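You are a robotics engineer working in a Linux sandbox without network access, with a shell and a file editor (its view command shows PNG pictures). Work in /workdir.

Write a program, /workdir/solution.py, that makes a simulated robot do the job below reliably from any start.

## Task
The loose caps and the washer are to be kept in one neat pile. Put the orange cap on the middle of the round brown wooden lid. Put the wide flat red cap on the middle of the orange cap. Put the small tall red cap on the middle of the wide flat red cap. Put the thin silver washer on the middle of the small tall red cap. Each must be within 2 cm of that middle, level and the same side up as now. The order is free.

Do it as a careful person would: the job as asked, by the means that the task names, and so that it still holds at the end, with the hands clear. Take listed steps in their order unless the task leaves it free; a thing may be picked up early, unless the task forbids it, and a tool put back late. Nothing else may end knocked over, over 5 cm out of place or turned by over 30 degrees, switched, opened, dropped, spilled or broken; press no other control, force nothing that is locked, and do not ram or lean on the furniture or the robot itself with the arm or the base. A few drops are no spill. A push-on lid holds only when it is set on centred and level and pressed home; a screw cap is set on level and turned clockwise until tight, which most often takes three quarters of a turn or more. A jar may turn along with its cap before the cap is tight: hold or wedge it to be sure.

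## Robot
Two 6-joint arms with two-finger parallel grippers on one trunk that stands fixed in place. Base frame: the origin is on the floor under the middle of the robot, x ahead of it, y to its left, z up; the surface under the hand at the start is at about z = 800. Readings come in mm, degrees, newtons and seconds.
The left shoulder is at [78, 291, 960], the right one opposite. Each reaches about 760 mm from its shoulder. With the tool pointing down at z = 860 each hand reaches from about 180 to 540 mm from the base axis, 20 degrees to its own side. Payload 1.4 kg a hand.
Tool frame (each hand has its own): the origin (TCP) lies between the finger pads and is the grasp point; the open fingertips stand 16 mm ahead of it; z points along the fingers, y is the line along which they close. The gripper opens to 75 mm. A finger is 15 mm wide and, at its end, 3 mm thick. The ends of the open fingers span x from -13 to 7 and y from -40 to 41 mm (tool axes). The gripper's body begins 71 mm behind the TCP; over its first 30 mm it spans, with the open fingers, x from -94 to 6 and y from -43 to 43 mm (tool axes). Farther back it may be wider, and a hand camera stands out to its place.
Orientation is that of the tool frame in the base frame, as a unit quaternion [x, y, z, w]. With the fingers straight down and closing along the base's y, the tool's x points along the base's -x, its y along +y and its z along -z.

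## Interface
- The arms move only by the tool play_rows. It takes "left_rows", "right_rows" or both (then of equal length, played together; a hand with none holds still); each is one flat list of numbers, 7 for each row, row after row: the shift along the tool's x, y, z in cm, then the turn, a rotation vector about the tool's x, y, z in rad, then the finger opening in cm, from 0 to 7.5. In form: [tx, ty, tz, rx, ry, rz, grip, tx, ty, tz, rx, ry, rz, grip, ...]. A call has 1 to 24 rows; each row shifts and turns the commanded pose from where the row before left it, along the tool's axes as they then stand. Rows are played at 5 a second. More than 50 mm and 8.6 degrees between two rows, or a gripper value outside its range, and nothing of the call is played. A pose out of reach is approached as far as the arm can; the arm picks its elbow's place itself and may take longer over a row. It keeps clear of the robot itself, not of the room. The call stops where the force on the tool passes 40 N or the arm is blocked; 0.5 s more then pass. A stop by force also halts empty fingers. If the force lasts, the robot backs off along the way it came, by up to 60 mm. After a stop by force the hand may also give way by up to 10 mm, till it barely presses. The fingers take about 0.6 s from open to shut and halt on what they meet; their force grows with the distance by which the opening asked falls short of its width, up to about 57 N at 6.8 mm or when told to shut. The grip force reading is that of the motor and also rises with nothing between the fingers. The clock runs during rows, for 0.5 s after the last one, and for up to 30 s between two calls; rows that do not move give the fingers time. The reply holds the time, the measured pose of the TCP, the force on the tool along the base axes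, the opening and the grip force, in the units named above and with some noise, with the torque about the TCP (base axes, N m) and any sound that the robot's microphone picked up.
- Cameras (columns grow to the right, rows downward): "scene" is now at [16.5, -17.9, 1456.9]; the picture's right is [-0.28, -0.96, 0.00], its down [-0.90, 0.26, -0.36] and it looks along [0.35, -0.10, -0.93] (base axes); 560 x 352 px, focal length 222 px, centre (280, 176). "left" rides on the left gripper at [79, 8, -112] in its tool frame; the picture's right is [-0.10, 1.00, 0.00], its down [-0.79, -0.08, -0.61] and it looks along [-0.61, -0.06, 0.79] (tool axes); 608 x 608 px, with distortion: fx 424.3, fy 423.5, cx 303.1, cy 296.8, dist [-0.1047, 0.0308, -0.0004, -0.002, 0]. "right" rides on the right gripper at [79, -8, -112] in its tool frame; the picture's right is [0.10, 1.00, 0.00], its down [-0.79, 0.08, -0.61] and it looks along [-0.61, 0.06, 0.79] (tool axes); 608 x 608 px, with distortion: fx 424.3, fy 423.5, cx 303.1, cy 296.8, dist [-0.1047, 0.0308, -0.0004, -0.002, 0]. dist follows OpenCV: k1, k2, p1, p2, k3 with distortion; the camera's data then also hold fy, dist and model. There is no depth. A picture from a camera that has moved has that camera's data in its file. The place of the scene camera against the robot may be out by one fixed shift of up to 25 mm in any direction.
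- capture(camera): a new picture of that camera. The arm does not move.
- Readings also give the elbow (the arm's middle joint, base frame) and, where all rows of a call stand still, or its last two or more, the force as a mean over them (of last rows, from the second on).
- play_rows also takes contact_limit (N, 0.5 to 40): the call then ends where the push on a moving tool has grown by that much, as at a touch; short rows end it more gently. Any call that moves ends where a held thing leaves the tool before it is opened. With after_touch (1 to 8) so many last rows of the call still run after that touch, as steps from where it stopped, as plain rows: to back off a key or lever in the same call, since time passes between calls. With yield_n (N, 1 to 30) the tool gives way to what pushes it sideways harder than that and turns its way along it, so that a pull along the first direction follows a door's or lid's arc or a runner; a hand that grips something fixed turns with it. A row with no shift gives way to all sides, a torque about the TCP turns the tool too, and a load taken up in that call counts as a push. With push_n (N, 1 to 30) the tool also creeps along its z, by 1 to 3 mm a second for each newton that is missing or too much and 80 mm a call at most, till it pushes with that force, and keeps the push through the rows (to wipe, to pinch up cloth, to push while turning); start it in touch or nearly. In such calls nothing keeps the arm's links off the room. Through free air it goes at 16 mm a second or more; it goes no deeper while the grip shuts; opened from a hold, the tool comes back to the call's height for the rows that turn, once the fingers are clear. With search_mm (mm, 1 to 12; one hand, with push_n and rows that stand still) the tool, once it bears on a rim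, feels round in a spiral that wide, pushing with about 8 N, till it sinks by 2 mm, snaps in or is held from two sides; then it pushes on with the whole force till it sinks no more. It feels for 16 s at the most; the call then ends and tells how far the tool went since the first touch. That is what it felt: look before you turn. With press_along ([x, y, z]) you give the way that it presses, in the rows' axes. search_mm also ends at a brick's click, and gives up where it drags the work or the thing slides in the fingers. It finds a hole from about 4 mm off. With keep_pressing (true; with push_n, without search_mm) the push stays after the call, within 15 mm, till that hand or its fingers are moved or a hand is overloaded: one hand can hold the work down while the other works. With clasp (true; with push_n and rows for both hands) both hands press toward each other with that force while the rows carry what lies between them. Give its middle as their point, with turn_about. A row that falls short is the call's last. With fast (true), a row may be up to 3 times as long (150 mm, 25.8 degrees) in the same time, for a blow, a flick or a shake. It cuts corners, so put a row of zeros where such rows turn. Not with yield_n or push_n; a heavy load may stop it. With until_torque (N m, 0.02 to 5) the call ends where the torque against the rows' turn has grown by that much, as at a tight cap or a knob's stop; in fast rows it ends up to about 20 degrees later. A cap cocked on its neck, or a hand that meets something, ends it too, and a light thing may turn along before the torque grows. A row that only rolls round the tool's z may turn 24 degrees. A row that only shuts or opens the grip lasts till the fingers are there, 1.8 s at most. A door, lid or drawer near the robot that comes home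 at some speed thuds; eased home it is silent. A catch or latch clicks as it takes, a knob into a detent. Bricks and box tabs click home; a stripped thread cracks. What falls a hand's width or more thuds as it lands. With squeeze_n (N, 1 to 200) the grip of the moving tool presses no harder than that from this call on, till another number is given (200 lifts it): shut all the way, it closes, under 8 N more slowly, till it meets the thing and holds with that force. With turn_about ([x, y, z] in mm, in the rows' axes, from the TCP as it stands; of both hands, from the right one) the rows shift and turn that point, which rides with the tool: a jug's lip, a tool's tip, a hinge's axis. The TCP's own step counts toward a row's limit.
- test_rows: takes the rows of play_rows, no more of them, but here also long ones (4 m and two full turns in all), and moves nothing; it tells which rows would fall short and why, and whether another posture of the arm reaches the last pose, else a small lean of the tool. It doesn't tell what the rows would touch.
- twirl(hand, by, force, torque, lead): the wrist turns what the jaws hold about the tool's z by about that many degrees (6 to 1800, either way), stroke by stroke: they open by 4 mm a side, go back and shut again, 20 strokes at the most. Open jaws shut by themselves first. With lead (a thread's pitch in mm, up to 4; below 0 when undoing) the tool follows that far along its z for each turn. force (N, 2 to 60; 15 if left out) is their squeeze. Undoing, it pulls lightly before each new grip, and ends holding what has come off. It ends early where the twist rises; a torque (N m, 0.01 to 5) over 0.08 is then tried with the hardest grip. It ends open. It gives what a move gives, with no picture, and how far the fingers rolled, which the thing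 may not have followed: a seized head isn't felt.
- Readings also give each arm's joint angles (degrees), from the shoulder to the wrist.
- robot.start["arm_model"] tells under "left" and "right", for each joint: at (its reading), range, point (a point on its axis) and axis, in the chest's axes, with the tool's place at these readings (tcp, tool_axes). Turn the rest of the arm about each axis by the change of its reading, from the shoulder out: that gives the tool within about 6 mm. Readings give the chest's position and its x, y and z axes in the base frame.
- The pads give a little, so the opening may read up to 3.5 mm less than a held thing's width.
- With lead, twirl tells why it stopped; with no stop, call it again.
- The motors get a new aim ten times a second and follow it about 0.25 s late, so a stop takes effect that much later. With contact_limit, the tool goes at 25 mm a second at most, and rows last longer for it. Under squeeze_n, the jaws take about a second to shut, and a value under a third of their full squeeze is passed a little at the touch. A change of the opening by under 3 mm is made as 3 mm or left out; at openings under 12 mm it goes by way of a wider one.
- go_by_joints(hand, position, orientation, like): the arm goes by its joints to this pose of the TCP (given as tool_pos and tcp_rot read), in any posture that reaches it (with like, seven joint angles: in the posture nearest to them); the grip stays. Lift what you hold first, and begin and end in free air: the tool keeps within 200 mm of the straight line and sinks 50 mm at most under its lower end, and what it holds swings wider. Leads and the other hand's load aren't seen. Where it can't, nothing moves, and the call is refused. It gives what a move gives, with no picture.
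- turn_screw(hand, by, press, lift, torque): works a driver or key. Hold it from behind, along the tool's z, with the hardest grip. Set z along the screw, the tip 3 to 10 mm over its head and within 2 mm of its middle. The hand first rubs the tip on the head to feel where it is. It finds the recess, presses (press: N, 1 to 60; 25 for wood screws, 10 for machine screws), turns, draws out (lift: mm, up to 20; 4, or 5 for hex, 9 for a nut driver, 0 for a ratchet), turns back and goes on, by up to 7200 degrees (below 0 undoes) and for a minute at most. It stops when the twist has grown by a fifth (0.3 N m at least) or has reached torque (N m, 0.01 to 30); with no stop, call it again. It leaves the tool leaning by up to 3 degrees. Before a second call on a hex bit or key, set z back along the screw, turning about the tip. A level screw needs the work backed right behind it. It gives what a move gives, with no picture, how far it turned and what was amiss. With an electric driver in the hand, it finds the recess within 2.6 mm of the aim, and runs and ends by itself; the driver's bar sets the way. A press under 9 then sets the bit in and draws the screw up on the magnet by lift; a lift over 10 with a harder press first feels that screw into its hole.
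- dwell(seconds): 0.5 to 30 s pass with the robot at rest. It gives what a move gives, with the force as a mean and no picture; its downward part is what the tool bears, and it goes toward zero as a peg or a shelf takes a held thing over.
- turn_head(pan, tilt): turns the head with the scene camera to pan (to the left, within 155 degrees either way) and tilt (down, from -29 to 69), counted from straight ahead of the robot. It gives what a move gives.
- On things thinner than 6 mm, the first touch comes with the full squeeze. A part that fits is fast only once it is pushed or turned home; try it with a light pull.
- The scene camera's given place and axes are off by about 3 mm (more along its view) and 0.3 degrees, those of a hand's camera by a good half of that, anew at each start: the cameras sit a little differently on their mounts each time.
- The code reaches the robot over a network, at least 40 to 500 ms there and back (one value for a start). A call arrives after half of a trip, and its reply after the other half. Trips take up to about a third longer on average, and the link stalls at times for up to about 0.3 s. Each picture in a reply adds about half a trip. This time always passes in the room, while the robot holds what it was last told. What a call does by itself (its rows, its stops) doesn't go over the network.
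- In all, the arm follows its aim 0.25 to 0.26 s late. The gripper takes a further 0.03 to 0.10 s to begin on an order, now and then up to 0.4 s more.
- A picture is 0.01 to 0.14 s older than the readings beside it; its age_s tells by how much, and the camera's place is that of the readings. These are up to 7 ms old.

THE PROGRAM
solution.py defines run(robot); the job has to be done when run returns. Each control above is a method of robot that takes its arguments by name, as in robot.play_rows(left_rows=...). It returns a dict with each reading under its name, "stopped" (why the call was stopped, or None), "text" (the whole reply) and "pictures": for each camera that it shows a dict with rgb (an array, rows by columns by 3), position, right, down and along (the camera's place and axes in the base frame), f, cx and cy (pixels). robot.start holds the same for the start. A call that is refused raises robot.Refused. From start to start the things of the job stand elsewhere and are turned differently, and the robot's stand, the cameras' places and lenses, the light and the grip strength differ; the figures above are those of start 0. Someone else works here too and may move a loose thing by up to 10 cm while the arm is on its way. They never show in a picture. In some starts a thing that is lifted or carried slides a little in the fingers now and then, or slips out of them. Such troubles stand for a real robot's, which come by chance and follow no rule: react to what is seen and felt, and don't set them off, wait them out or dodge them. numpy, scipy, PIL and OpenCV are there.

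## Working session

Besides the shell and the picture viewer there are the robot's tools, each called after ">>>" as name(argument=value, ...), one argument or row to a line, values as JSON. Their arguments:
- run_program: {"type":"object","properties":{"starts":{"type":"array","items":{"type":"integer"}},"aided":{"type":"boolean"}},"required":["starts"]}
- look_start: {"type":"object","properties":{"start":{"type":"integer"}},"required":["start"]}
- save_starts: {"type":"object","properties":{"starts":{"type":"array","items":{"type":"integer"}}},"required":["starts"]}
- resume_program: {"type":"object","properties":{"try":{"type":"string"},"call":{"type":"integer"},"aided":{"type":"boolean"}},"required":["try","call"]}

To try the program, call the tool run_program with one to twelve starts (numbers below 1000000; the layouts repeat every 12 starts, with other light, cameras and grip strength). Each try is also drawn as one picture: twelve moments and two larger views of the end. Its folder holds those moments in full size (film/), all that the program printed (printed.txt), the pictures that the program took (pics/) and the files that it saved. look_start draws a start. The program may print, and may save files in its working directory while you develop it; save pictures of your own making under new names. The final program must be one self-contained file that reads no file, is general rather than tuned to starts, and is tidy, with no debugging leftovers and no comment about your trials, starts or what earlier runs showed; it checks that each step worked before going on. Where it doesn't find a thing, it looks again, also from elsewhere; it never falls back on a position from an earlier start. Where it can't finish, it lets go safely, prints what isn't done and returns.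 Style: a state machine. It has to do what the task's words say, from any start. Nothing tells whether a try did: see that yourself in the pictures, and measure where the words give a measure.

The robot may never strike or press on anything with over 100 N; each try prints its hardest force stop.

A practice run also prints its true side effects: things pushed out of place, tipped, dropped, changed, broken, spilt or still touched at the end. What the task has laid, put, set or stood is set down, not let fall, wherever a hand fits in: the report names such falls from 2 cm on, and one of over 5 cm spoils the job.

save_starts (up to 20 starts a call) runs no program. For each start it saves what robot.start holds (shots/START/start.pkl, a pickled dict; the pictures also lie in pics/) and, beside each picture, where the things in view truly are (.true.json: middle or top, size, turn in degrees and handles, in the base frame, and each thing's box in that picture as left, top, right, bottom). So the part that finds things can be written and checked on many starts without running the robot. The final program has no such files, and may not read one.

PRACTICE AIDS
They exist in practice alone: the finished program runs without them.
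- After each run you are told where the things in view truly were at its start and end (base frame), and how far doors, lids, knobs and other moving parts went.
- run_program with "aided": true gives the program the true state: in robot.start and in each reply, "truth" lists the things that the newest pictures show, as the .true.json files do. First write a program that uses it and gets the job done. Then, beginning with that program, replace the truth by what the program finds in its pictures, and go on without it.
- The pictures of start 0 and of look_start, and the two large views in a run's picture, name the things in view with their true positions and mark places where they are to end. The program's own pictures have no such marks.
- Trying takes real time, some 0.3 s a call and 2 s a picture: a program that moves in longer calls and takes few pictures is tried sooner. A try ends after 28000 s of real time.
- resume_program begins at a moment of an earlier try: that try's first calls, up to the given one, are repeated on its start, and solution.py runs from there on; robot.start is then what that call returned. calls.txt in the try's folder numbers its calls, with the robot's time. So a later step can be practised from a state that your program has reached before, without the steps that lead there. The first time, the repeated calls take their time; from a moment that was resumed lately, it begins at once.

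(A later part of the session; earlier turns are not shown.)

```bash
cd /workdir; python3 -c "
import json,pickle
for i in range(20):
    s=pickle.load(open(f'shots/{i}/start.pkl','rb'))
    print('---',i, s['left_tool_pos'], s['right_tool_pos'], s.get('head pan, tilt'), s['pictures']['scene']['position'], s['pictures']['scene']['f'], s['pictures']['left']['f'])
    seen={}
    for c in ['scene','left','right']:
        t=json.load(open(f'shots/{i}/pics/000_{c}.true.json'))
        L=t if isinstance(t,list) else t.get('things',t)
        for o in L:
            print('  ',c,o) if c=='scene' else None
" | cut -c1-260 | head -150
```

```text
--- 0 [292.6, 160.6, 1001.8] [309.3, -124.3, 1002.3] [-16.0, 68.8] [  16.5  -17.9 1456.9] 222.0 424.3
   scene {'name': 'lid', 'centre': [500.0, -50.0, 823.0], 'size': [66.0, 66.0, 46.0], 'yaw': -90.0, 'tilt': 0, 'foot_top_z': [800.0, 845.0], 'box': [243, 104, 263, 128]}
   scene {'name': 'wooden lid', 'centre': [315.0, 65.0, 819.0], 'size': [130.0, 130.0, 38.0], 'yaw': 80.0, 'tilt': 0, 'foot_top_z': [800.0, 838.0], 'box': [209, 152, 253, 194]}
   scene {'name': 'tin cap', 'centre': [440.0, 200.0, 806.0], 'size': [53.0, 53.0, 12.0], 'yaw': -90.0, 'tilt': 0, 'foot_top_z': [800.0, 812.0], 'box': [175, 145, 188, 160]}
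   scene {'name': 'lid', 'centre': [480.0, 90.0, 811.0], 'size': [40.0, 40.0, 22.0], 'yaw': -90.0, 'tilt': 0, 'foot_top_z': [800.0, 822.0], 'box': [208, 126, 221, 139]}
   scene {'name': 'washer', 'centre': [342.0, -246.0, 801.0], 'size': [24.0, 24.0, 3.0], 'yaw': 25.0, 'tilt': 0, 'foot_top_z': [800.0, 803.0], 'box': [319, 141, 326, 148]}
   scene {'name': 'brake pad', 'centre': [538.0, -355.0, 806.0], 'size': [144.0, 48.0, 12.0], 'yaw': -120.0, 'tilt': 0, 'foot_top_z': [800.0, 812.0], 'box': [318, 85, 352, 100]}
   scene {'name': 'screwdriver', 'centre': [581.0, -216.0, 810.0], 'size': [246.0, 21.0, 24.0], 'yaw': 150.0, 'tilt': 30, 'foot_top_z': [794.0, 827.0]}
   scene {'name': 'oily cotton waste', 'centre': [639.0, 273.0, 819.0], 'corners': [[725.0, 254.0, 815.0], [605.0, 351.0, 815.0], [558.0, 278.0, 815.0], [674.0, 180.0, 814.0]], 'top_z': 852.0, 'box': [148, 81, 184, 106]}
   scene {'name': 'flanged cup', 'centre': [711.0, -65.0, 905.0], 'size': [128.0, 104.0, 56.0], 'yaw': -82.0, 'tilt': 7, 'foot_top_z': [869.0, 941.0], 'box': [220, 31, 251, 62]}
   scene {'name': 'valve body', 'centre': [711.0, -65.0, 841.0], 'size': [96.0, 102.0, 86.0], 'yaw': -70.0, 'tilt': 7, 'foot_top_z': [792.0, 890.0], 'box': [223, 50, 258, 83]}
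--- 1 [267.4, 58.6, 1002.3] [287.4, -168.6, 1002.2] [-8.2, 68.8] [  18.3   -9.3 1456.9] 259.1 424.3
   scene {'name': 'lid', 'centre': [500.0, -100.0, 823.0], 'size': [66.0, 66.0, 46.0], 'yaw': -90.0, 'tilt': 0, 'foot_top_z': [800.0, 845.0], 'box': [276, 83, 298, 110]}
   scene {'name': 'wooden lid', 'centre': [302.0, -151.0, 819.0], 'size': [130.0, 130.0, 38.0], 'yaw': 26.0, 'tilt': 0, 'foot_top_z': [800.0, 838.0], 'box': [292, 131, 342, 178]}
   scene {'name': 'tin cap', 'centre': [440.0, 150.0, 806.0], 'size': [53.0, 53.0, 12.0], 'yaw': -90.0, 'tilt': 0, 'foot_top_z': [800.0, 812.0]}
   scene {'name': 'lid', 'centre': [480.0, 40.0, 811.0], 'size': [40.0, 40.0, 22.0], 'yaw': -90.0, 'tilt': 0, 'foot_top_z': [800.0, 822.0], 'box': [240, 103, 245, 118]}
   scene {'name': 'washer', 'centre': [416.0, -89.0, 801.0], 'size': [24.0, 24.0, 3.0], 'yaw': -38.0, 'tilt': 0, 'foot_top_z': [800.0, 803.0], 'box': [284, 121, 292, 129]}
   scene {'name': 'brake pad', 'centre': [538.0, -405.0, 806.0], 'size': [144.0, 48.0, 12.0], 'yaw': -120.0, 'tilt': 0, 'foot_top_z': [800.0, 812.0], 'box': [370, 71, 404, 90]}
   scene {'name': 'screwdriver', 'centre': [581.0, -266.0, 810.0], 'size': [246.0, 21.0, 24.0], 'yaw': 150.0, 'tilt': 30, 'foot_top_z': [794.0, 827.0]}
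   scene {'name': 'flanged cup', 'centre': [711.0, -115.0, 905.0], 'size': [128.0, 104.0, 56.0], 'yaw': -82.0, 'tilt': 7, 'foot_top_z': [869.0, 941.0], 'box': [260, 0, 305, 34]}
   scene {'name': 'oily cotton waste', 'centre': [639.0, 223.0, 819.0], 'corners': [[725.0, 204.0, 815.0], [605.0, 301.0, 815.0], [558.0, 228.0, 815.0], [674.0, 130.0, 814.0]], 'top_z': 852.0, 'box': [148, 61, 193, 101]}
   scene {'name': 'flake of brake lining', 'centre': [548.0, 345.0, 801.0], 'size': [11.0, 30.0, 3.0], 'yaw': -82.0, 'tilt': 0, 'foot_top_z': [800.0, 803.0]}
--- 2 [291.4, 160.8, 1001.9] [299.5, -145.7, 1002.2] [21.9, 59.5] [  28.1   29.8 1468.6] 259.9 424.3
   scene {'name': 'lid', 'centre': [550.0, -50.0, 823.0], 'size': [66.0, 66.0, 46.0], 'yaw': -90.0, 'tilt': 0, 'foot_top_z': [800.0, 845.0], 'box': [356, 143, 382, 169]}
   scene {'name': 'wooden lid', 'centre': [321.0, 28.0, 819.0], 'size': [130.0, 130.0, 38.0], 'yaw': -18.0, 'tilt': 0, 'foot_top_z': [800.0, 838.0], 'box': [296, 189, 347, 237]}
   scene {'name': 'tin cap', 'centre': [490.0, 200.0, 806.0], 'size': [53.0, 53.0, 12.0], 'yaw': -90.0, 'tilt': 0, 'foot_top_z': [800.0, 812.0], 'box': [277, 142, 291, 156]}
   scene {'name': 'lid', 'centre': [530.0, 90.0, 811.0], 'size': [40.0, 40.0, 22.0], 'yaw': -90.0, 'tilt': 0, 'foot_top_z': [800.0, 822.0], 'box': [315, 142, 328, 156]}
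   scene {'name': 'washer', 'centre': [343.0, -148.0, 801.0], 'size': [24.0, 24.0, 3.0], 'yaw': 19.0, 'tilt': 0, 'foot_top_z': [800.0, 803.0], 'box': [382, 228, 391, 237]}
   scene {'name': 'brake pad', 'centre': [588.0, -355.0, 806.0], 'size': [144.0, 48.0, 12.0], 'yaw': -120.0, 'tilt': 0, 'foot_top_z': [800.0, 812.0], 'box': [480, 178, 498, 202]}
   scene {'name': 'screwdriver', 'centre': [631.0, -216.0, 810.0], 'size': [246.0, 21.0, 24.0], 'yaw': 150.0, 'tilt': 30, 'foot_top_z': [794.0, 827.0], 'box': [401, 135, 454, 177]}
--- 3 [303.2, 140.4, 1002.2] [284.3, -175.9, 1024.5] [-22.9, 57.5] [  30.4  -32.3 1471.5] 255.7 424.3
   scene {'name': 'lid', 'centre': [500.0, -100.0, 823.0], 'size': [66.0, 66.0, 46.0], 'yaw': -90.0, 'tilt': 0, 'foot_top_z': [800.0, 845.0], 'box': [226, 150, 249, 175]}
   scene {'name': 'wooden lid', 'centre': [283.0, 82.0, 819.0], 'size': [130.0, 130.0, 38.0], 'yaw': -180.0, 'tilt': 0, 'foot_top_z': [800.0, 838.0], 'box': [167, 223, 222, 277]}
   scene {'name': 'tin cap', 'centre': [440.0, 150.0, 806.0], 'size': [53.0, 53.0, 12.0], 'yaw': -90.0, 'tilt': 0, 'foot_top_z': [800.0, 812.0], 'box': [150, 200, 171, 218]}
   scene {'name': 'lid', 'centre': [480.0, 40.0, 811.0], 'size': [40.0, 40.0, 22.0], 'yaw': -90.0, 'tilt': 0, 'foot_top_z': [800.0, 822.0], 'box': [188, 177, 203, 191]}
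   scene {'name': 'washer', 'centre': [408.0, -226.0, 801.0], 'size': [24.0, 24.0, 3.0], 'yaw': 158.0, 'tilt': 0, 'foot_top_z': [800.0, 803.0], 'box': [283, 172, 291, 179]}
   scene {'name': 'oily cotton waste', 'centre': [639.0, 223.0, 819.0], 'corners': [[725.0, 204.0, 815.0], [605.0, 301.0, 815.0], [558.0, 228.0, 815.0], [674.0, 130.0, 814.0]], 'top_z': 852.0, 'box': [105, 134, 158, 160]}
   scene {'name': 'brake pad', 'centre': [538.0, -405.0, 806.0], 'size': [144.0, 48.0, 12.0], 'yaw': -120.0, 'tilt': 0, 'foot_top_z': [800.0, 812.0], 'box': [310, 123, 340, 136]}
   scene {'name': 'screwdriver', 'centre': [581.0, -266.0, 810.0], 'size': [246.0, 21.0, 24.0], 'yaw': 150.0, 'tilt': 30, 'foot_top_z': [794.0, 827.0]}
   scene {'name': 'flanged cup', 'centre': [711.0, -115.0, 905.0], 'size': [128.0, 104.0, 56.0], 'yaw': -82.0, 'tilt': 7, 'foot_top_z': [869.0, 941.0], 'box': [198, 79, 240, 108]}
--- 4 [253.2, 94.7, 1002.0] [297.2, -149.7, 1002.0] [-17.8, 68.8] [  15.9  -19.9 1456.8] 233.5 424.3
   scene {'name': 'lid', 'centre': [500.0, -100.0, 823.0], 'size': [66.0, 66.0, 46.0], 'yaw': -90.0, 'tilt': 0, 'foot_top_z': [800.0, 845.0], 'box': [247, 98, 268, 123]}
   scene {'name': 'wooden lid', 'centre': [275.0, 54.0, 819.0], 'size': [130.0, 130.0, 38.0], 'yaw': -9.0, 'tilt': 0, 'foot_top_z': [800.0, 838.0], 'box': [203, 165, 251, 211]}
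   scene {'name': 'tin cap', 'centre': [440.0, 150.0, 806.0], 'size': [53.0, 53.0, 12.0], 'yaw': -90.0, 'tilt': 0, 'foot_top_z': [800.0, 812.0]}
   scene {'name': 'lid', 'centre': [480.0, 40.0, 811.0], 'size': [40.0, 40.0, 22.0], 'yaw': -90.0, 'tilt': 0, 'foot_top_z': [800.0, 822.0], 'box': [212, 122, 224, 136]}
   scene {'name': 'washer', 'centre': [338.0, -183.0, 801.0], 'size': [24.0, 24.0, 3.0], 'yaw': 42.0, 'tilt': 0, 'foot_top_z': [800.0, 803.0], 'box': [294, 145, 302, 153]}
   scene {'name': 'brake pad', 'centre': [538.0, -405.0, 806.0], 'size': [144.0, 48.0, 12.0], 'yaw': -120.0, 'tilt': 0, 'foot_top_z': [800.0, 812.0], 'box': [318, 76, 359, 91]}
   scene {'name': 'screwdriver', 'centre': [581.0, -266.0, 810.0], 'size': [246.0, 21.0, 24.0], 'yaw': 150.0, 'tilt': 30, 'foot_top_z': [794.0, 827.0]}
   scene {'name': 'flanged cup', 'centre': [711.0, -115.0, 905.0], 'size': [128.0, 104.0, 56.0], 'yaw': -82.0, 'tilt': 7, 'foot_top_z': [869.0, 941.0], 'box': [221, 21, 253, 54]}
   scene {'name': 'flake of brake lining', 'centre': [548.0, 345.0, 801.0], 'size': [11.0, 30.0, 3.0], 'yaw': -82.0, 'tilt': 0, 'foot_top_z': [800.0, 803.0]}
--- 5 [266.7, 63.9, 1002.4] [240.3, -487.2, 999.9] [-22.3, 68.7] [  14.2  -24.7 1456.9] 274.8 424.3
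   scene {'name': 'lid', 'centre': [500.0, -150.0, 823.0], 'size': [66.0, 66.0, 46.0], 'yaw': -90.0, 'tilt': 0, 'foot_top_z': [800.0, 845.0], 'box': [244, 72, 268, 101]}
   scene {'name': 'wooden lid', 'centre': [295.0, 62.0, 819.0], 'size': [130.0, 130.0, 38.0], 'yaw': -13.0, 'tilt': 0, 'foot_top_z': [800.0, 838.0], 'box': [177, 151, 232, 204]}
   scene {'name': 'tin cap', 'centre': [440.0, 100.0, 806.0], 'size': [53.0, 53.0, 12.0], 'yaw': -90.0, 'tilt': 0, 'foot_top_z': [800.0, 812.0], 'box': [166, 130, 187, 146]}
   scene {'name': 'lid', 'centre': [480.0, -10.0, 811.0], 'size': [40.0, 40.0, 22.0], 'yaw': -90.0, 'tilt': 0, 'foot_top_z': [800.0, 822.0], 'box': [203, 103, 219, 119]}
   scene {'name': 'washer', 'centre': [399.0, -189.0, 801.0], 'size': [24.0, 24.0, 3.0], 'yaw': 32.0, 'tilt': 0, 'foot_top_z': [800.0, 803.0], 'box': [278, 111, 287, 119]}
   scene {'name': 'brake pad', 'centre': [538.0, -455.0, 806.0], 'size': [144.0, 48.0, 12.0], 'yaw': -120.0, 'tilt': 0, 'foot_top_z': [800.0, 812.0], 'box': [322, 43, 369, 59]}
   scene {'name': 'wire brush', 'centre': [515.0, -650.0, 820.0], 'size': [266.0, 30.0, 40.0], 'yaw': -86.0, 'tilt': 0, 'foot_top_z': [800.0, 840.0], 'handles': [[510.0, -574.0, 833.0]], 'box': [370, 25, 412, 48]}
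   scene {'name': 'oily cotton waste', 'centre': [639.0, 173.0, 819.0], 'corners': [[725.0, 154.0, 815.0], [605.0, 251.0, 815.0], [558.0, 178.0, 815.0], [674.0, 80.0, 814.0]], 'top_z': 852.0, 'box': [102, 63, 166, 113]}
--- 6 [266.8, 61.5, 1002.0] [323.8, -224.8, 1002.1] [-7.3, 57.8] [  35.8  -10.5 1471.1] 273.0 424.3
   scene {'name': 'lid', 'centre': [500.0, -150.0, 823.0], 'size': [66.0, 66.0, 46.0], 'yaw': -90.0, 'tilt': 0, 'foot_top_z': [800.0, 845.0], 'box': [300, 139, 323, 166]}
   scene {'name': 'wooden lid', 'centre': [307.0, -19.0, 819.0], 'size': [130.0, 130.0, 38.0], 'yaw': -47.0, 'tilt': 0, 'foot_top_z': [800.0, 838.0], 'box': [249, 193, 302, 243]}
   scene {'name': 'tin cap', 'centre': [440.0, 100.0, 806.0], 'size': [53.0, 53.0, 12.0], 'yaw': -90.0, 'tilt': 0, 'foot_top_z': [800.0, 812.0], 'box': [225, 186, 236, 191]}
   scene {'name': 'lid', 'centre': [480.0, -10.0, 811.0], 'size': [40.0, 40.0, 22.0], 'yaw': -90.0, 'tilt': 0, 'foot_top_z': [800.0, 822.0], 'box': [262, 158, 272, 173]}
   scene {'name': 'washer', 'centre': [274.0, -252.0, 801.0], 'size': [24.0, 24.0, 3.0], 'yaw': 147.0, 'tilt': 0, 'foot_top_z': [800.0, 803.0], 'box': [361, 218, 371, 227]}
   scene {'name': 'brake pad', 'centre': [538.0, -455.0, 806.0], 'size': [144.0, 48.0, 12.0], 'yaw': -120.0, 'tilt': 0, 'foot_top_z': [800.0, 812.0], 'box': [413, 132, 429, 147]}
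   scene {'name': 'screwdriver', 'centre': [581.0, -316.0, 810.0], 'size': [246.0, 21.0, 24.0], 'yaw': 150.0, 'tilt': 30, 'foot_top_z': [794.0, 827.0], 'box': [347, 126, 360, 158]}
   scene {'name': 'flanged cup', 'centre': [711.0, -165.0, 905.0], 'size': [128.0, 104.0, 56.0], 'yaw': -82.0, 'tilt': 7, 'foot_top_z': [869.0, 941.0], 'box': [286, 62, 329, 94]}
   scene {'name': 'oily cotton waste', 'centre': [639.0, 173.0, 819.0], 'corners': [[725.0, 154.0, 815.0], [605.0, 251.0, 815.0], [558.0, 178.0, 815.0], [674.0, 80.0, 814.0]], 'top_z': 852.0, 'box': [172, 130, 202, 155]}
   scene {'name': 'valve body', 'centre': [710.0, -165.0, 841.0], 'size': [96.0, 102.0, 86.0], 'yaw': -70.0, 'tilt': 7, 'foot_top_z': [792.0, 890.0], 'box': [284, 83, 322, 114]}
   scene {'name': 'brake pad', 'centre': [665.0, -428.0, 806.0], 'size': [144.0, 48.0, 12.0], 'yaw': 173.0, 'tilt': 0, 'foot_top_z': [800.0, 812.0]}
--- 7 [269.1, 48.6, 1002.3] [286.2, -171.1, 1002.0] [-17.9, 67.4] [  18.   -20.6 1458.4] 263.8 424.3
   scene {'name': 'lid', 'centre': [500.0, -150.0, 823.0], 'size': [66.0, 66.0, 46.0], 'yaw': -90.0, 'tilt': 0, 'foot_top_z': [800.0, 845.0], 'box': [256, 91, 277, 119]}
   scene {'name': 'wooden lid', 'centre': [262.0, -96.0, 819.0], 'size': [130.0, 130.0, 38.0], 'yaw': -99.0, 'tilt': 0, 'foot_top_z': [800.0, 838.0], 'box': [247, 159, 300, 209]}
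   scene {'name': 'tin cap', 'centre': [440.0, 100.0, 806.0], 'size': [53.0, 53.0, 12.0], 'yaw': -90.0, 'tilt': 0, 'foot_top_z': [800.0, 812.0], 'box': [185, 149, 197, 158]}
   scene {'name': 'lid', 'centre': [480.0, -10.0, 811.0], 'size': [40.0, 40.0, 22.0], 'yaw': -90.0, 'tilt': 0, 'foot_top_z': [800.0, 822.0], 'box': [217, 118, 230, 133]}
   scene {'name': 'washer', 'centre': [417.0, -152.0, 801.0], 'size': [24.0, 24.0, 3.0], 'yaw': 103.0, 'tilt': 0, 'foot_top_z': [800.0, 803.0], 'box': [272, 128, 281, 136]}
   scene {'name': 'brake pad', 'centre': [538.0, -455.0, 806.0], 'size': [144.0, 48.0, 12.0], 'yaw': -120.0, 'tilt': 0, 'foot_top_z': [800.0, 812.0], 'box': [333, 67, 379, 84]}
   scene {'name': 'screwdriver', 'centre': [581.0, -316.0, 810.0], 'size': [246.0, 21.0, 24.0], 'yaw': 150.0, 'tilt': 30, 'foot_top_z': [794.0, 827.0]}
   scene {'name': 'oily cotton waste', 'centre': [639.0, 173.0, 819.0], 'corners': [[725.0, 154.0, 815.0], [605.0, 251.0, 815.0], [558.0, 178.0, 815.0], [674.0, 80.0, 814.0]], 'top_z': 852.0, 'box': [119, 82, 182, 126]}
   scene {'name': 'flanged cup', 'centre': [711.0, -165.0, 905.0], 'size': [128.0, 104.0, 56.0], 'yaw': -82.0, 'tilt': 7, 'foot_top_z': [869.0, 941.0], 'box': [227, 7, 262, 43]}
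--- 8 [264.3, 72.1, 1025.5] [279.6, -181.3, 1001.8] [-37.5, 60.5] [  16.2  -47.8 1467.3] 211.7 424.3
   scene {'name': 'lid', 'centre': [500.0, -150.0, 823.0], 'size': [66.0, 66.0, 46.0], 'yaw': -90.0, 'tilt': 0, 'foot_top_z': [800.0, 845.0], 'box': [216, 146, 235, 167]}
   scene {'name': 'wooden lid', 'centre': [338.0, -40.0, 819.0], 'size': [130.0, 130.0, 38.0], 'yaw': -62.0, 'tilt': 0, 'foot_top_z': [800.0, 838.0], 'box': [200, 187, 243, 227]}
   scene {'name': 'tin cap', 'centre': [440.0, 100.0, 806.0], 'size': [53.0, 53.0, 12.0], 'yaw': -90.0, 'tilt': 0, 'foot_top_z': [800.0, 812.0], 'box': [161, 201, 176, 217]}
   scene {'name': 'lid', 'centre': [480.0, -10.0, 811.0], 'size': [40.0, 40.0, 22.0], 'yaw': -90.0, 'tilt': 0, 'foot_top_z': [800.0, 822.0], 'box': [188, 176, 201, 188]}
   scene {'name': 'washer', 'centre': [288.0, -288.0, 801.0], 'size': [24.0, 24.0, 3.0], 'yaw': 128.0, 'tilt': 0, 'foot_top_z': [800.0, 803.0]}
   scene {'name': 'plaster chip', 'centre': [576.0, 249.0, 802.0], 'size': [14.0, 9.0, 5.0], 'yaw': -60.0, 'tilt': 0, 'foot_top_z': [800.0, 805.0]}
   scene {'name': 'brake pad', 'centre': [538.0, -455.0, 806.0], 'size': [144.0, 48.0, 12.0], 'yaw': -120.0, 'tilt': 0, 'foot_top_z': [800.0, 812.0], 'box': [268, 112, 302, 123]}
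   scene {'name': 'screwdriver', 'centre': [581.0, -316.0, 810.0], 'size': [246.0, 21.0, 24.0], 'yaw': 150.0, 'tilt': 30, 'foot_top_z': [794.0, 827.0]}
   scene {'name': 'oily cotton waste', 'centre': [639.0, 173.0, 819.0], 'corners': [[725.0, 154.0, 815.0], [605.0, 251.0, 815.0], [558.0, 178.0, 815.0], [674.0, 80.0, 814.0]], 'top_z': 852.0, 'box': [100, 152, 153, 198]}
   scene {'name': 'flanged cup', 'centre': [711.0, -165.0, 905.0], 'size': [128.0, 104.0, 56.0], 'yaw': -82.0, 'tilt': 7, 'foot_top_z': [869.0, 941.0], 'box': [177, 90, 206, 115]}
--- 9 [268.0, 50.6, 1003.3] [226.4, -499.0, 999.8] [-22.1, 57.1] [  31.3  -31.5 1472. ] 280.7 424.3
   scene {'name': 'lid', 'centre': [500.0, -150.0, 823.0], 'size': [66.0, 66.0, 46.0], 'yaw': -90.0, 'tilt': 0, 'foot_top_z': [800.0, 845.0], 'box': [240, 142, 264, 169]}
   scene {'name': 'wooden lid', 'centre': [345.0, -74.0, 819.0], 'size': [130.0, 130.0, 38.0], 'yaw': 38.0, 'tilt': 0, 'foot_top_z': [800.0, 838.0], 'box': [216, 186, 270, 236]}
   scene {'name': 'tin cap', 'centre': [440.0, 100.0, 806.0], 'size': [53.0, 53.0, 12.0], 'yaw': -90.0, 'tilt': 0, 'foot_top_z': [800.0, 812.0], 'box': [159, 201, 180, 216]}
   scene {'name': 'lid', 'centre': [480.0, -10.0, 811.0], 'size': [40.0, 40.0, 22.0], 'yaw': -90.0, 'tilt': 0, 'foot_top_z': [800.0, 822.0], 'box': [198, 171, 214, 187]}
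   scene {'name': 'washer', 'centre': [258.0, -219.0, 801.0], 'size': [24.0, 24.0, 3.0], 'yaw': -96.0, 'tilt': 0, 'foot_top_z': [800.0, 803.0], 'box': [305, 219, 315, 228]}
   scene {'name': 'brake pad', 'centre': [538.0, -455.0, 806.0], 'size': [144.0, 48.0, 12.0], 'yaw': -120.0, 'tilt': 0, 'foot_top_z': [800.0, 812.0], 'box': [316, 114, 362, 129]}
   scene {'name': 'wire brush', 'centre': [515.0, -650.0, 820.0], 'size': [266.0, 30.0, 40.0], 'yaw': -86.0, 'tilt': 0, 'foot_top_z': [800.0, 840.0], 'handles': [[510.0, -574.0, 833.0]], 'box': [361, 89, 430, 119]}
   scene {'name': 'oily cotton waste', 'centre': [639.0, 173.0, 819.0], 'corners': [[725.0, 154.0, 815.0], [605.0, 251.0, 815.0], [558.0, 178.0, 815.0], [674.0, 80.0, 814.0]], 'top_z': 852.0, 'box': [97, 138, 164, 182]}
   scene {'name': 'degreaser spray trigger', 'centre': [527.0, -816.0, 1025.0], 'handles': [[525.0, -809.0, 1020.0]], 'moves': 'turns', 'axis': [-0.94, -0.34, 0.0], 'pivot': [529.0, -820.0, 1048.0], 'now': -0.0, 'shut_open': [0.0, 20.0], 'box': [462, 24, 476, 
--- 10 [257.3, 90.0, 1001.9] [265.5, -456.2, 998.9] [2.6, 63.8] [  27.1    3.2 1462.8] 246.0 424.3
   scene {'name': 'lid', 'centre': [550.0, -50.0, 823.0], 'size': [66.0, 66.0, 46.0], 'yaw': -90.0, 'tilt': 0, 'foot_top_z': [800.0, 845.0], 'box': [298, 108, 320, 132]}
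   scene {'name': 'wooden lid', 'centre': [326.0, 50.0, 819.0], 'size': [130.0, 130.0, 38.0], 'yaw': 132.0, 'tilt': 0, 'foot_top_z': [800.0, 838.0], 'box': [251, 160, 298, 204]}
   scene {'name': 'tin cap', 'centre': [490.0, 200.0, 806.0], 'size': [53.0, 53.0, 12.0], 'yaw': -90.0, 'tilt': 0, 'foot_top_z': [800.0, 812.0]}
   scene {'name': 'lid', 'centre': [530.0, 90.0, 811.0], 'size': [40.0, 40.0, 22.0], 'yaw': -90.0, 'tilt': 0, 'foot_top_z': [800.0, 822.0]}
   scene {'name': 'washer', 'centre': [482.0, -170.0, 801.0], 'size': [24.0, 24.0, 3.0], 'yaw': -89.0, 'tilt': 0, 'foot_top_z': [800.0, 803.0], 'box': [342, 139, 350, 146]}
   scene {'name': 'wire brush', 'centre': [565.0, -550.0, 820.0], 'size': [266.0, 30.0, 40.0], 'yaw': -86.0, 'tilt': 0, 'foot_top_z': [800.0, 840.0], 'handles': [[560.0, -474.0, 833.0]], 'box': [423, 116, 508, 129]}
   scene {'name': 'brake pad', 'centre': [588.0, -355.0, 806.0], 'size': [144.0, 48.0, 12.0], 'yaw': -120.0, 'tilt': 0, 'foot_top_z': [800.0, 812.0], 'box': [378, 108, 421, 130]}
--- 11 [260.3, 79.1, 1002.3] [282.8, -177.8, 1001.8] [-22.5, 56.5] [  31.9  -32.2 1472.9] 255.5 424.3
   scene {'name': 'lid', 'centre': [550.0, -100.0, 823.0], 'size': [66.0, 66.0, 46.0], 'yaw': -90.0, 'tilt': 0, 'foot_top_z': [800.0, 845.0], 'box': [223, 145, 246, 169]}
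   scene {'name': 'wooden lid', 'centre': [387.0, -4.0, 819.0], 'size': [130.0, 130.0, 38.0], 'yaw': 81.0, 'tilt': 0, 'foot_top_z': [800.0, 838.0], 'box': [195, 188, 243, 234]}
   scene {'name': 'tin cap', 'centre': [490.0, 150.0, 806.0], 'size': [53.0, 53.0, 12.0], 'yaw': -90.0, 'tilt': 0, 'foot_top_z': [800.0, 812.0]}
   scene {'name': 'lid', 'centre': [530.0, 40.0, 811.0], 'size': [40.0, 40.0, 22.0], 'yaw': -90.0, 'tilt': 0, 'foot_top_z': [800.0, 822.0], 'box': [186, 171, 200, 185]}
   scene {'name': 'washer', 'centre': [373.0, -253.0, 801.0], 'size': [24.0, 24.0, 3.0], 'yaw': 17.0, 'tilt': 0, 'foot_top_z': [800.0, 803.0], 'box': [298, 185, 306, 192]}
   scene {'name': 'brake pad', 'centre': [588.0, -405.0, 806.0], 'size': [144.0, 48.0, 12.0], 'yaw': -120.0, 'tilt': 0, 'foot_top_z': [800.0, 812.0], 'box': [302, 120, 335, 133]}
--- 12 [259.4, 86.0, 1002.0] [308.1, -126.9, 1002.2] [-18.5, 67.0] [  18.4  -21.6 1458.9] 280.1 424.3
   scene {'name': 'lid', 'centre': [500.0, -50.0, 823.0], 'size': [66.0, 66.0, 46.0], 'yaw': -90.0, 'tilt': 0, 'foot_top_z': [800.0, 845.0], 'box': [217, 92, 243, 121]}
   scene {'name': 'wooden lid', 'centre': [315.0, 65.0, 819.0], 'size': [130.0, 130.0, 38.0], 'yaw': 80.0, 'tilt': 0, 'foot_top_z': [800.0, 838.0], 'box': [174, 152, 231, 204]}
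   scene {'name': 'tin cap', 'centre': [440.0, 200.0, 806.0], 'size': [53.0, 53.0, 12.0], 'yaw': -90.0, 'tilt': 0, 'foot_top_z': [800.0, 812.0]}
   scene {'name': 'lid', 'centre': [480.0, 90.0, 811.0], 'size': [40.0, 40.0, 22.0], 'yaw': -90.0, 'tilt': 0, 'foot_top_z': [800.0, 822.0], 'box': [174, 123, 182, 137]}
   scene {'name': 'washer', 'centre': [342.0, -246.0, 801.0], 'size': [24.0, 24.0, 3.0], 'yaw': 25.0, 'tilt': 0, 'foot_top_z': [800.0, 803.0], 'box': [313, 134, 322, 142]}
   scene {'name': 'brake pad', 'centre': [538.0, -355.0, 806.0], 'size': [144.0, 48.0, 12.0], 'yaw': -120.0, 'tilt': 0, 'foot_top_z': [800.0, 812.0], 'box': [306, 65, 352, 83]}
   scene {'name': 'screwdriver', 'centre': [581.0, -216.0, 810.0], 'size': [246.0, 21.0, 24.0], 'yaw': 150.0, 'tilt': 30, 'foot_top_z': [794.0, 827.0], 'box': [269, 40, 290, 107]}
   scene {'name': 'flanged cup', 'centre': [711.0, -65.0, 905.0], 'size': [128.0, 104.0, 56.0], 'yaw': -82.0, 'tilt': 7, 'foot_top_z': [869.0, 941.0], 'box': [185, 3, 225, 40]}
   scene {'name': 'valve body', 'centre': [711.0, -65.0, 841.0], 'size': [96.0, 102.0, 86.0], 'yaw': -70.0, 'tilt': 7, 'foot_top_z': [792.0, 890.0], 'box': [191, 26, 235, 66]}
--- 13 [265.1, 68.4, 1002.2] [295.9, -156.2, 1027.1] [-9.5, 65.5] [  23.6  -11.7 1460.8] 245.9 424.3
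   scene {'name': 'lid', 'centre': [500.0, -100.0, 823.0], 'size': [66.0, 66.0, 46.0], 'yaw': -90.0, 'tilt': 0, 'foot_top_z': [800.0, 845.0], 'box': [274, 109, 295, 134]}
   scene {'name': 'wooden lid', 'centre': [302.0, -151.0, 819.0], 'size': [130.0, 130.0, 38.0], 'yaw': 26.0, 'tilt': 0, 'foot_top_z': [800.0, 838.0], 'box': [290, 154, 338, 199]}
   scene {'name': 'tin cap', 'centre': [440.0, 150.0, 806.0], 'size': [53.0, 53.0, 12.0], 'yaw': -90.0, 'tilt': 0, 'foot_top_z': [800.0, 812.0]}
   scene {'name': 'lid', 'centre': [480.0, 40.0, 811.0], 'size': [40.0, 40.0, 22.0], 'yaw': -90.0, 'tilt': 0, 'foot_top_z': [800.0, 822.0]}
   scene {'name': 'washer', 'centre': [416.0, -89.0, 801.0], 'size': [24.0, 24.0, 3.0], 'yaw': -38.0, 'tilt': 0, 'foot_top_z': [800.0, 803.0], 'box': [282, 145, 289, 152]}
   scene {'name': 'brake pad', 'centre': [538.0, -405.0, 806.0], 'size': [144.0, 48.0, 12.0], 'yaw': -120.0, 'tilt': 0, 'foot_top_z': [800.0, 812.0], 'box': [366, 96, 394, 114]}
   scene {'name': 'screwdriver', 'centre': [581.0, -266.0, 810.0], 'size': [246.0, 21.0, 24.0], 'yaw': 150.0, 'tilt': 30, 'foot_top_z': [794.0, 827.0]}
   scene {'name': 'flanged cup', 'centre': [711.0, -115.0, 905.0], 'size': [128.0, 104.0, 56.0], 'yaw': -82.0, 'tilt': 7, 'foot_top_z': [869.0, 941.0], 'box': [258, 31, 300, 63]}
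   scene {'name': 'plaster chip', 'centre': [576.0, 299.0, 802.0], 'size': [14.0, 9.0, 5.0], 'yaw': -60.0, 'tilt': 0, 'foot_top_z': [800.0, 805.0]}
   scene {'name': 'oily cotton waste', 'centre': [639.0, 223.0, 819.0], 'corners': [[725.0, 204.0, 815.0], [605.0, 301.0, 815.0], [558.0, 228.0, 815.0], [674.0, 130.0, 814.0]], 'top_z': 852.0, 'box': [152, 101, 188, 127]}
   scene {'name': 'flake of brake lining', 'centre': [548.0, 345.0, 801.0], 'size': [11.0, 30.0, 3.0], 'yaw': -82.0, 'tilt': 0, 'foot_top_z': [800.0, 803.0]}
--- 14 [303.1, 137.1, 1002.0] [257.8, -91.4, 1002.0] [-9.4, 63.2] [  27.2  -12.1 1463.6] 208.6 424.3
   scene {'name': 'lid', 'centre': [550.0, -50.0, 823.0], 'size': [66.0, 66.0, 46.0], 'yaw': -90.0, 'tilt': 0, 'foot_top_z': [800.0, 845.0], 'box': [259, 117, 275, 137]}
   scene {'name': 'wooden lid', 'centre': [321.0, 28.0, 819.0], 'size': [130.0, 130.0, 38.0], 'yaw': -18.0, 'tilt': 0, 'foot_top_z': [800.0, 838.0], 'box': [234, 164, 275, 202]}
   scene {'name': 'tin cap', 'centre': [490.0, 200.0, 806.0], 'size': [53.0, 53.0, 12.0], 'yaw': -90.0, 'tilt': 0, 'foot_top_z': [800.0, 812.0], 'box': [196, 146, 211, 157]}
   scene {'name': 'lid', 'centre': [530.0, 90.0, 811.0], 'size': [40.0, 40.0, 22.0], 'yaw': -90.0, 'tilt': 0, 'foot_top_z': [800.0, 822.0], 'box': [227, 132, 238, 143]}
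   scene {'name': 'washer', 'centre': [343.0, -148.0, 801.0], 'size': [24.0, 24.0, 3.0], 'yaw': 19.0, 'tilt': 0, 'foot_top_z': [800.0, 803.0], 'box': [300, 169, 307, 175]}
   scene {'name': 'oily cotton waste', 'centre': [689.0, 273.0, 819.0], 'corners': [[775.0, 254.0, 815.0], [655.0, 351.0, 815.0], [608.0, 278.0, 815.0], [724.0, 180.0, 814.0]], 'top_z': 852.0, 'box': [161, 96, 211, 126]}
--- 15 [309.8, 121.5, 1002.5] [252.2, -474.6, 1000.8] [-20.1, 65.3] [  20.5  -24.3 1461. ] 239.7 424.3
   scene {'name': 'lid', 'centre': [500.0, -100.0, 823.0], 'size': [66.0, 66.0, 46.0], 'yaw': -90.0, 'tilt': 0, 'foot_top_z': [800.0, 845.0], 'box': [240, 109, 261, 133]}
   scene {'name': 'wooden lid', 'centre': [283.0, 82.0, 819.0], 'size': [130.0, 130.0, 38.0], 'yaw': -180.0, 'tilt': 0, 'foot_top_z': [800.0, 838.0], 'box': [187, 175, 236, 222]}
   scene {'name': 'tin cap', 'centre': [440.0, 150.0, 806.0], 'size': [53.0, 53.0, 12.0], 'yaw': -90.0, 'tilt': 0, 'foot_top_z': [800.0, 812.0], 'box': [170, 153, 188, 170]}Exception ignored on flushing sys.stdout:
BrokenPipeError: [Errno 32] Broken pipe
```

```bash
cd /workdir; mkdir -p dev; cat > dev/mont.py <<'E'
import sys, cv2, numpy as np
def mont(files, cols, out, scale=1.0, labels=None):
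    ims=[cv2.imread(f) if isinstance(f,str) else f for f in files]
    h=max(i.shape[0] for i in ims); w=max(i.shape[1] for i in ims)
    rows=(len(ims)+cols-1)//cols
    M=np.zeros((rows*h,cols*w,3),np.uint8)
    for k,i in enumerate(ims):
        i=i.copy()
        lab=labels[k] if labels else (files[k][-32:] if isinstance(files[k],str) else str(k))
        cv2.putText(i,lab,(4,16),0,0.55,(0,255,255),1,cv2.LINE_AA)
        M[(k//cols)*h:(k//cols)*h+i.shape[0],(k%cols)*w:(k%cols)*w+i.shape[1]]=i
    if scale!=1: M=cv2.resize(M,None,fx=scale,fy=scale,interpolation=cv2.INTER_AREA)
    cv2.imwrite(out,M)
if __name__=='__main__':
    mont(sys.argv[4:],int(sys.argv[2]),sys.argv[1],float(sys.argv[3]))
E
python3 dev/mont.py dev/m1.png 3 1 $(for i in 0 1 2 3 4 5 6 7 8 9 10 11; do echo shots/$i/pics/000_scene.png; done)
python3 dev/mont.py dev/m2.png 4 0.75 $(for i in 0 1 2 3 4 5 6 7 8 9 10 11; do echo shots/$i/pics/000_right.png; done)
python3 - <<'E'
import json
for i in range(12):
    seen={}
    for c in ['scene','left','right']:
        for o in json.load(open(f'shots/{i}/pics/000_{c}.true.json'))['things']:
            if o['name'] in('lid','wooden lid','tin cap','washer'):
                seen[(o['name'],o['size'][0])]=o['centre'][:2]
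    print(i,seen)
E
```

```text
0 {('lid', 66.0): [500.0, -50.0], ('wooden lid', 130.0): [315.0, 65.0], ('tin cap', 53.0): [440.0, 200.0], ('lid', 40.0): [480.0, 90.0], ('washer', 24.0): [342.0, -246.0]}
1 {('lid', 66.0): [500.0, -100.0], ('wooden lid', 130.0): [302.0, -151.0], ('tin cap', 53.0): [440.0, 150.0], ('lid', 40.0): [480.0, 40.0], ('washer', 24.0): [416.0, -89.0]}
2 {('lid', 66.0): [550.0, -50.0], ('wooden lid', 130.0): [321.0, 28.0], ('tin cap', 53.0): [490.0, 200.0], ('lid', 40.0): [530.0, 90.0], ('washer', 24.0): [343.0, -148.0]}
3 {('lid', 66.0): [500.0, -100.0], ('wooden lid', 130.0): [283.0, 82.0], ('tin cap', 53.0): [440.0, 150.0], ('lid', 40.0): [480.0, 40.0], ('washer', 24.0): [408.0, -226.0]}
4 {('lid', 66.0): [500.0, -100.0], ('wooden lid', 130.0): [275.0, 54.0], ('tin cap', 53.0): [440.0, 150.0], ('lid', 40.0): [480.0, 40.0], ('washer', 24.0): [338.0, -183.0]}
5 {('lid', 66.0): [500.0, -150.0], ('wooden lid', 130.0): [295.0, 62.0], ('tin cap', 53.0): [440.0, 100.0], ('lid', 40.0): [480.0, -10.0], ('washer', 24.0): [399.0, -189.0]}
6 {('lid', 66.0): [500.0, -150.0], ('wooden lid', 130.0): [307.0, -19.0], ('tin cap', 53.0): [440.0, 100.0], ('lid', 40.0): [480.0, -10.0], ('washer', 24.0): [274.0, -252.0]}
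7 {('lid', 66.0): [500.0, -150.0], ('wooden lid', 130.0): [262.0, -96.0], ('tin cap', 53.0): [440.0, 100.0], ('lid', 40.0): [480.0, -10.0], ('washer', 24.0): [417.0, -152.0]}
8 {('lid', 66.0): [500.0, -150.0], ('wooden lid', 130.0): [338.0, -40.0], ('tin cap', 53.0): [440.0, 100.0], ('lid', 40.0): [480.0, -10.0], ('washer', 24.0): [288.0, -288.0]}
9 {('lid', 66.0): [500.0, -150.0], ('wooden lid', 130.0): [345.0, -74.0], ('tin cap', 53.0): [440.0, 100.0], ('lid', 40.0): [480.0, -10.0], ('washer', 24.0): [258.0, -219.0]}
10 {('lid', 66.0): [550.0, -50.0], ('wooden lid', 130.0): [326.0, 50.0], ('tin cap', 53.0): [490.0, 200.0], ('lid', 40.0): [530.0, 90.0], ('washer', 24.0): [482.0, -170.0]}
11 {('lid', 66.0): [550.0, -100.0], ('wooden lid', 130.0): [387.0, -4.0], ('tin cap', 53.0): [490.0, 150.0], ('lid', 40.0): [530.0, 40.0], ('washer', 24.0): [373.0, -253.0]}
```

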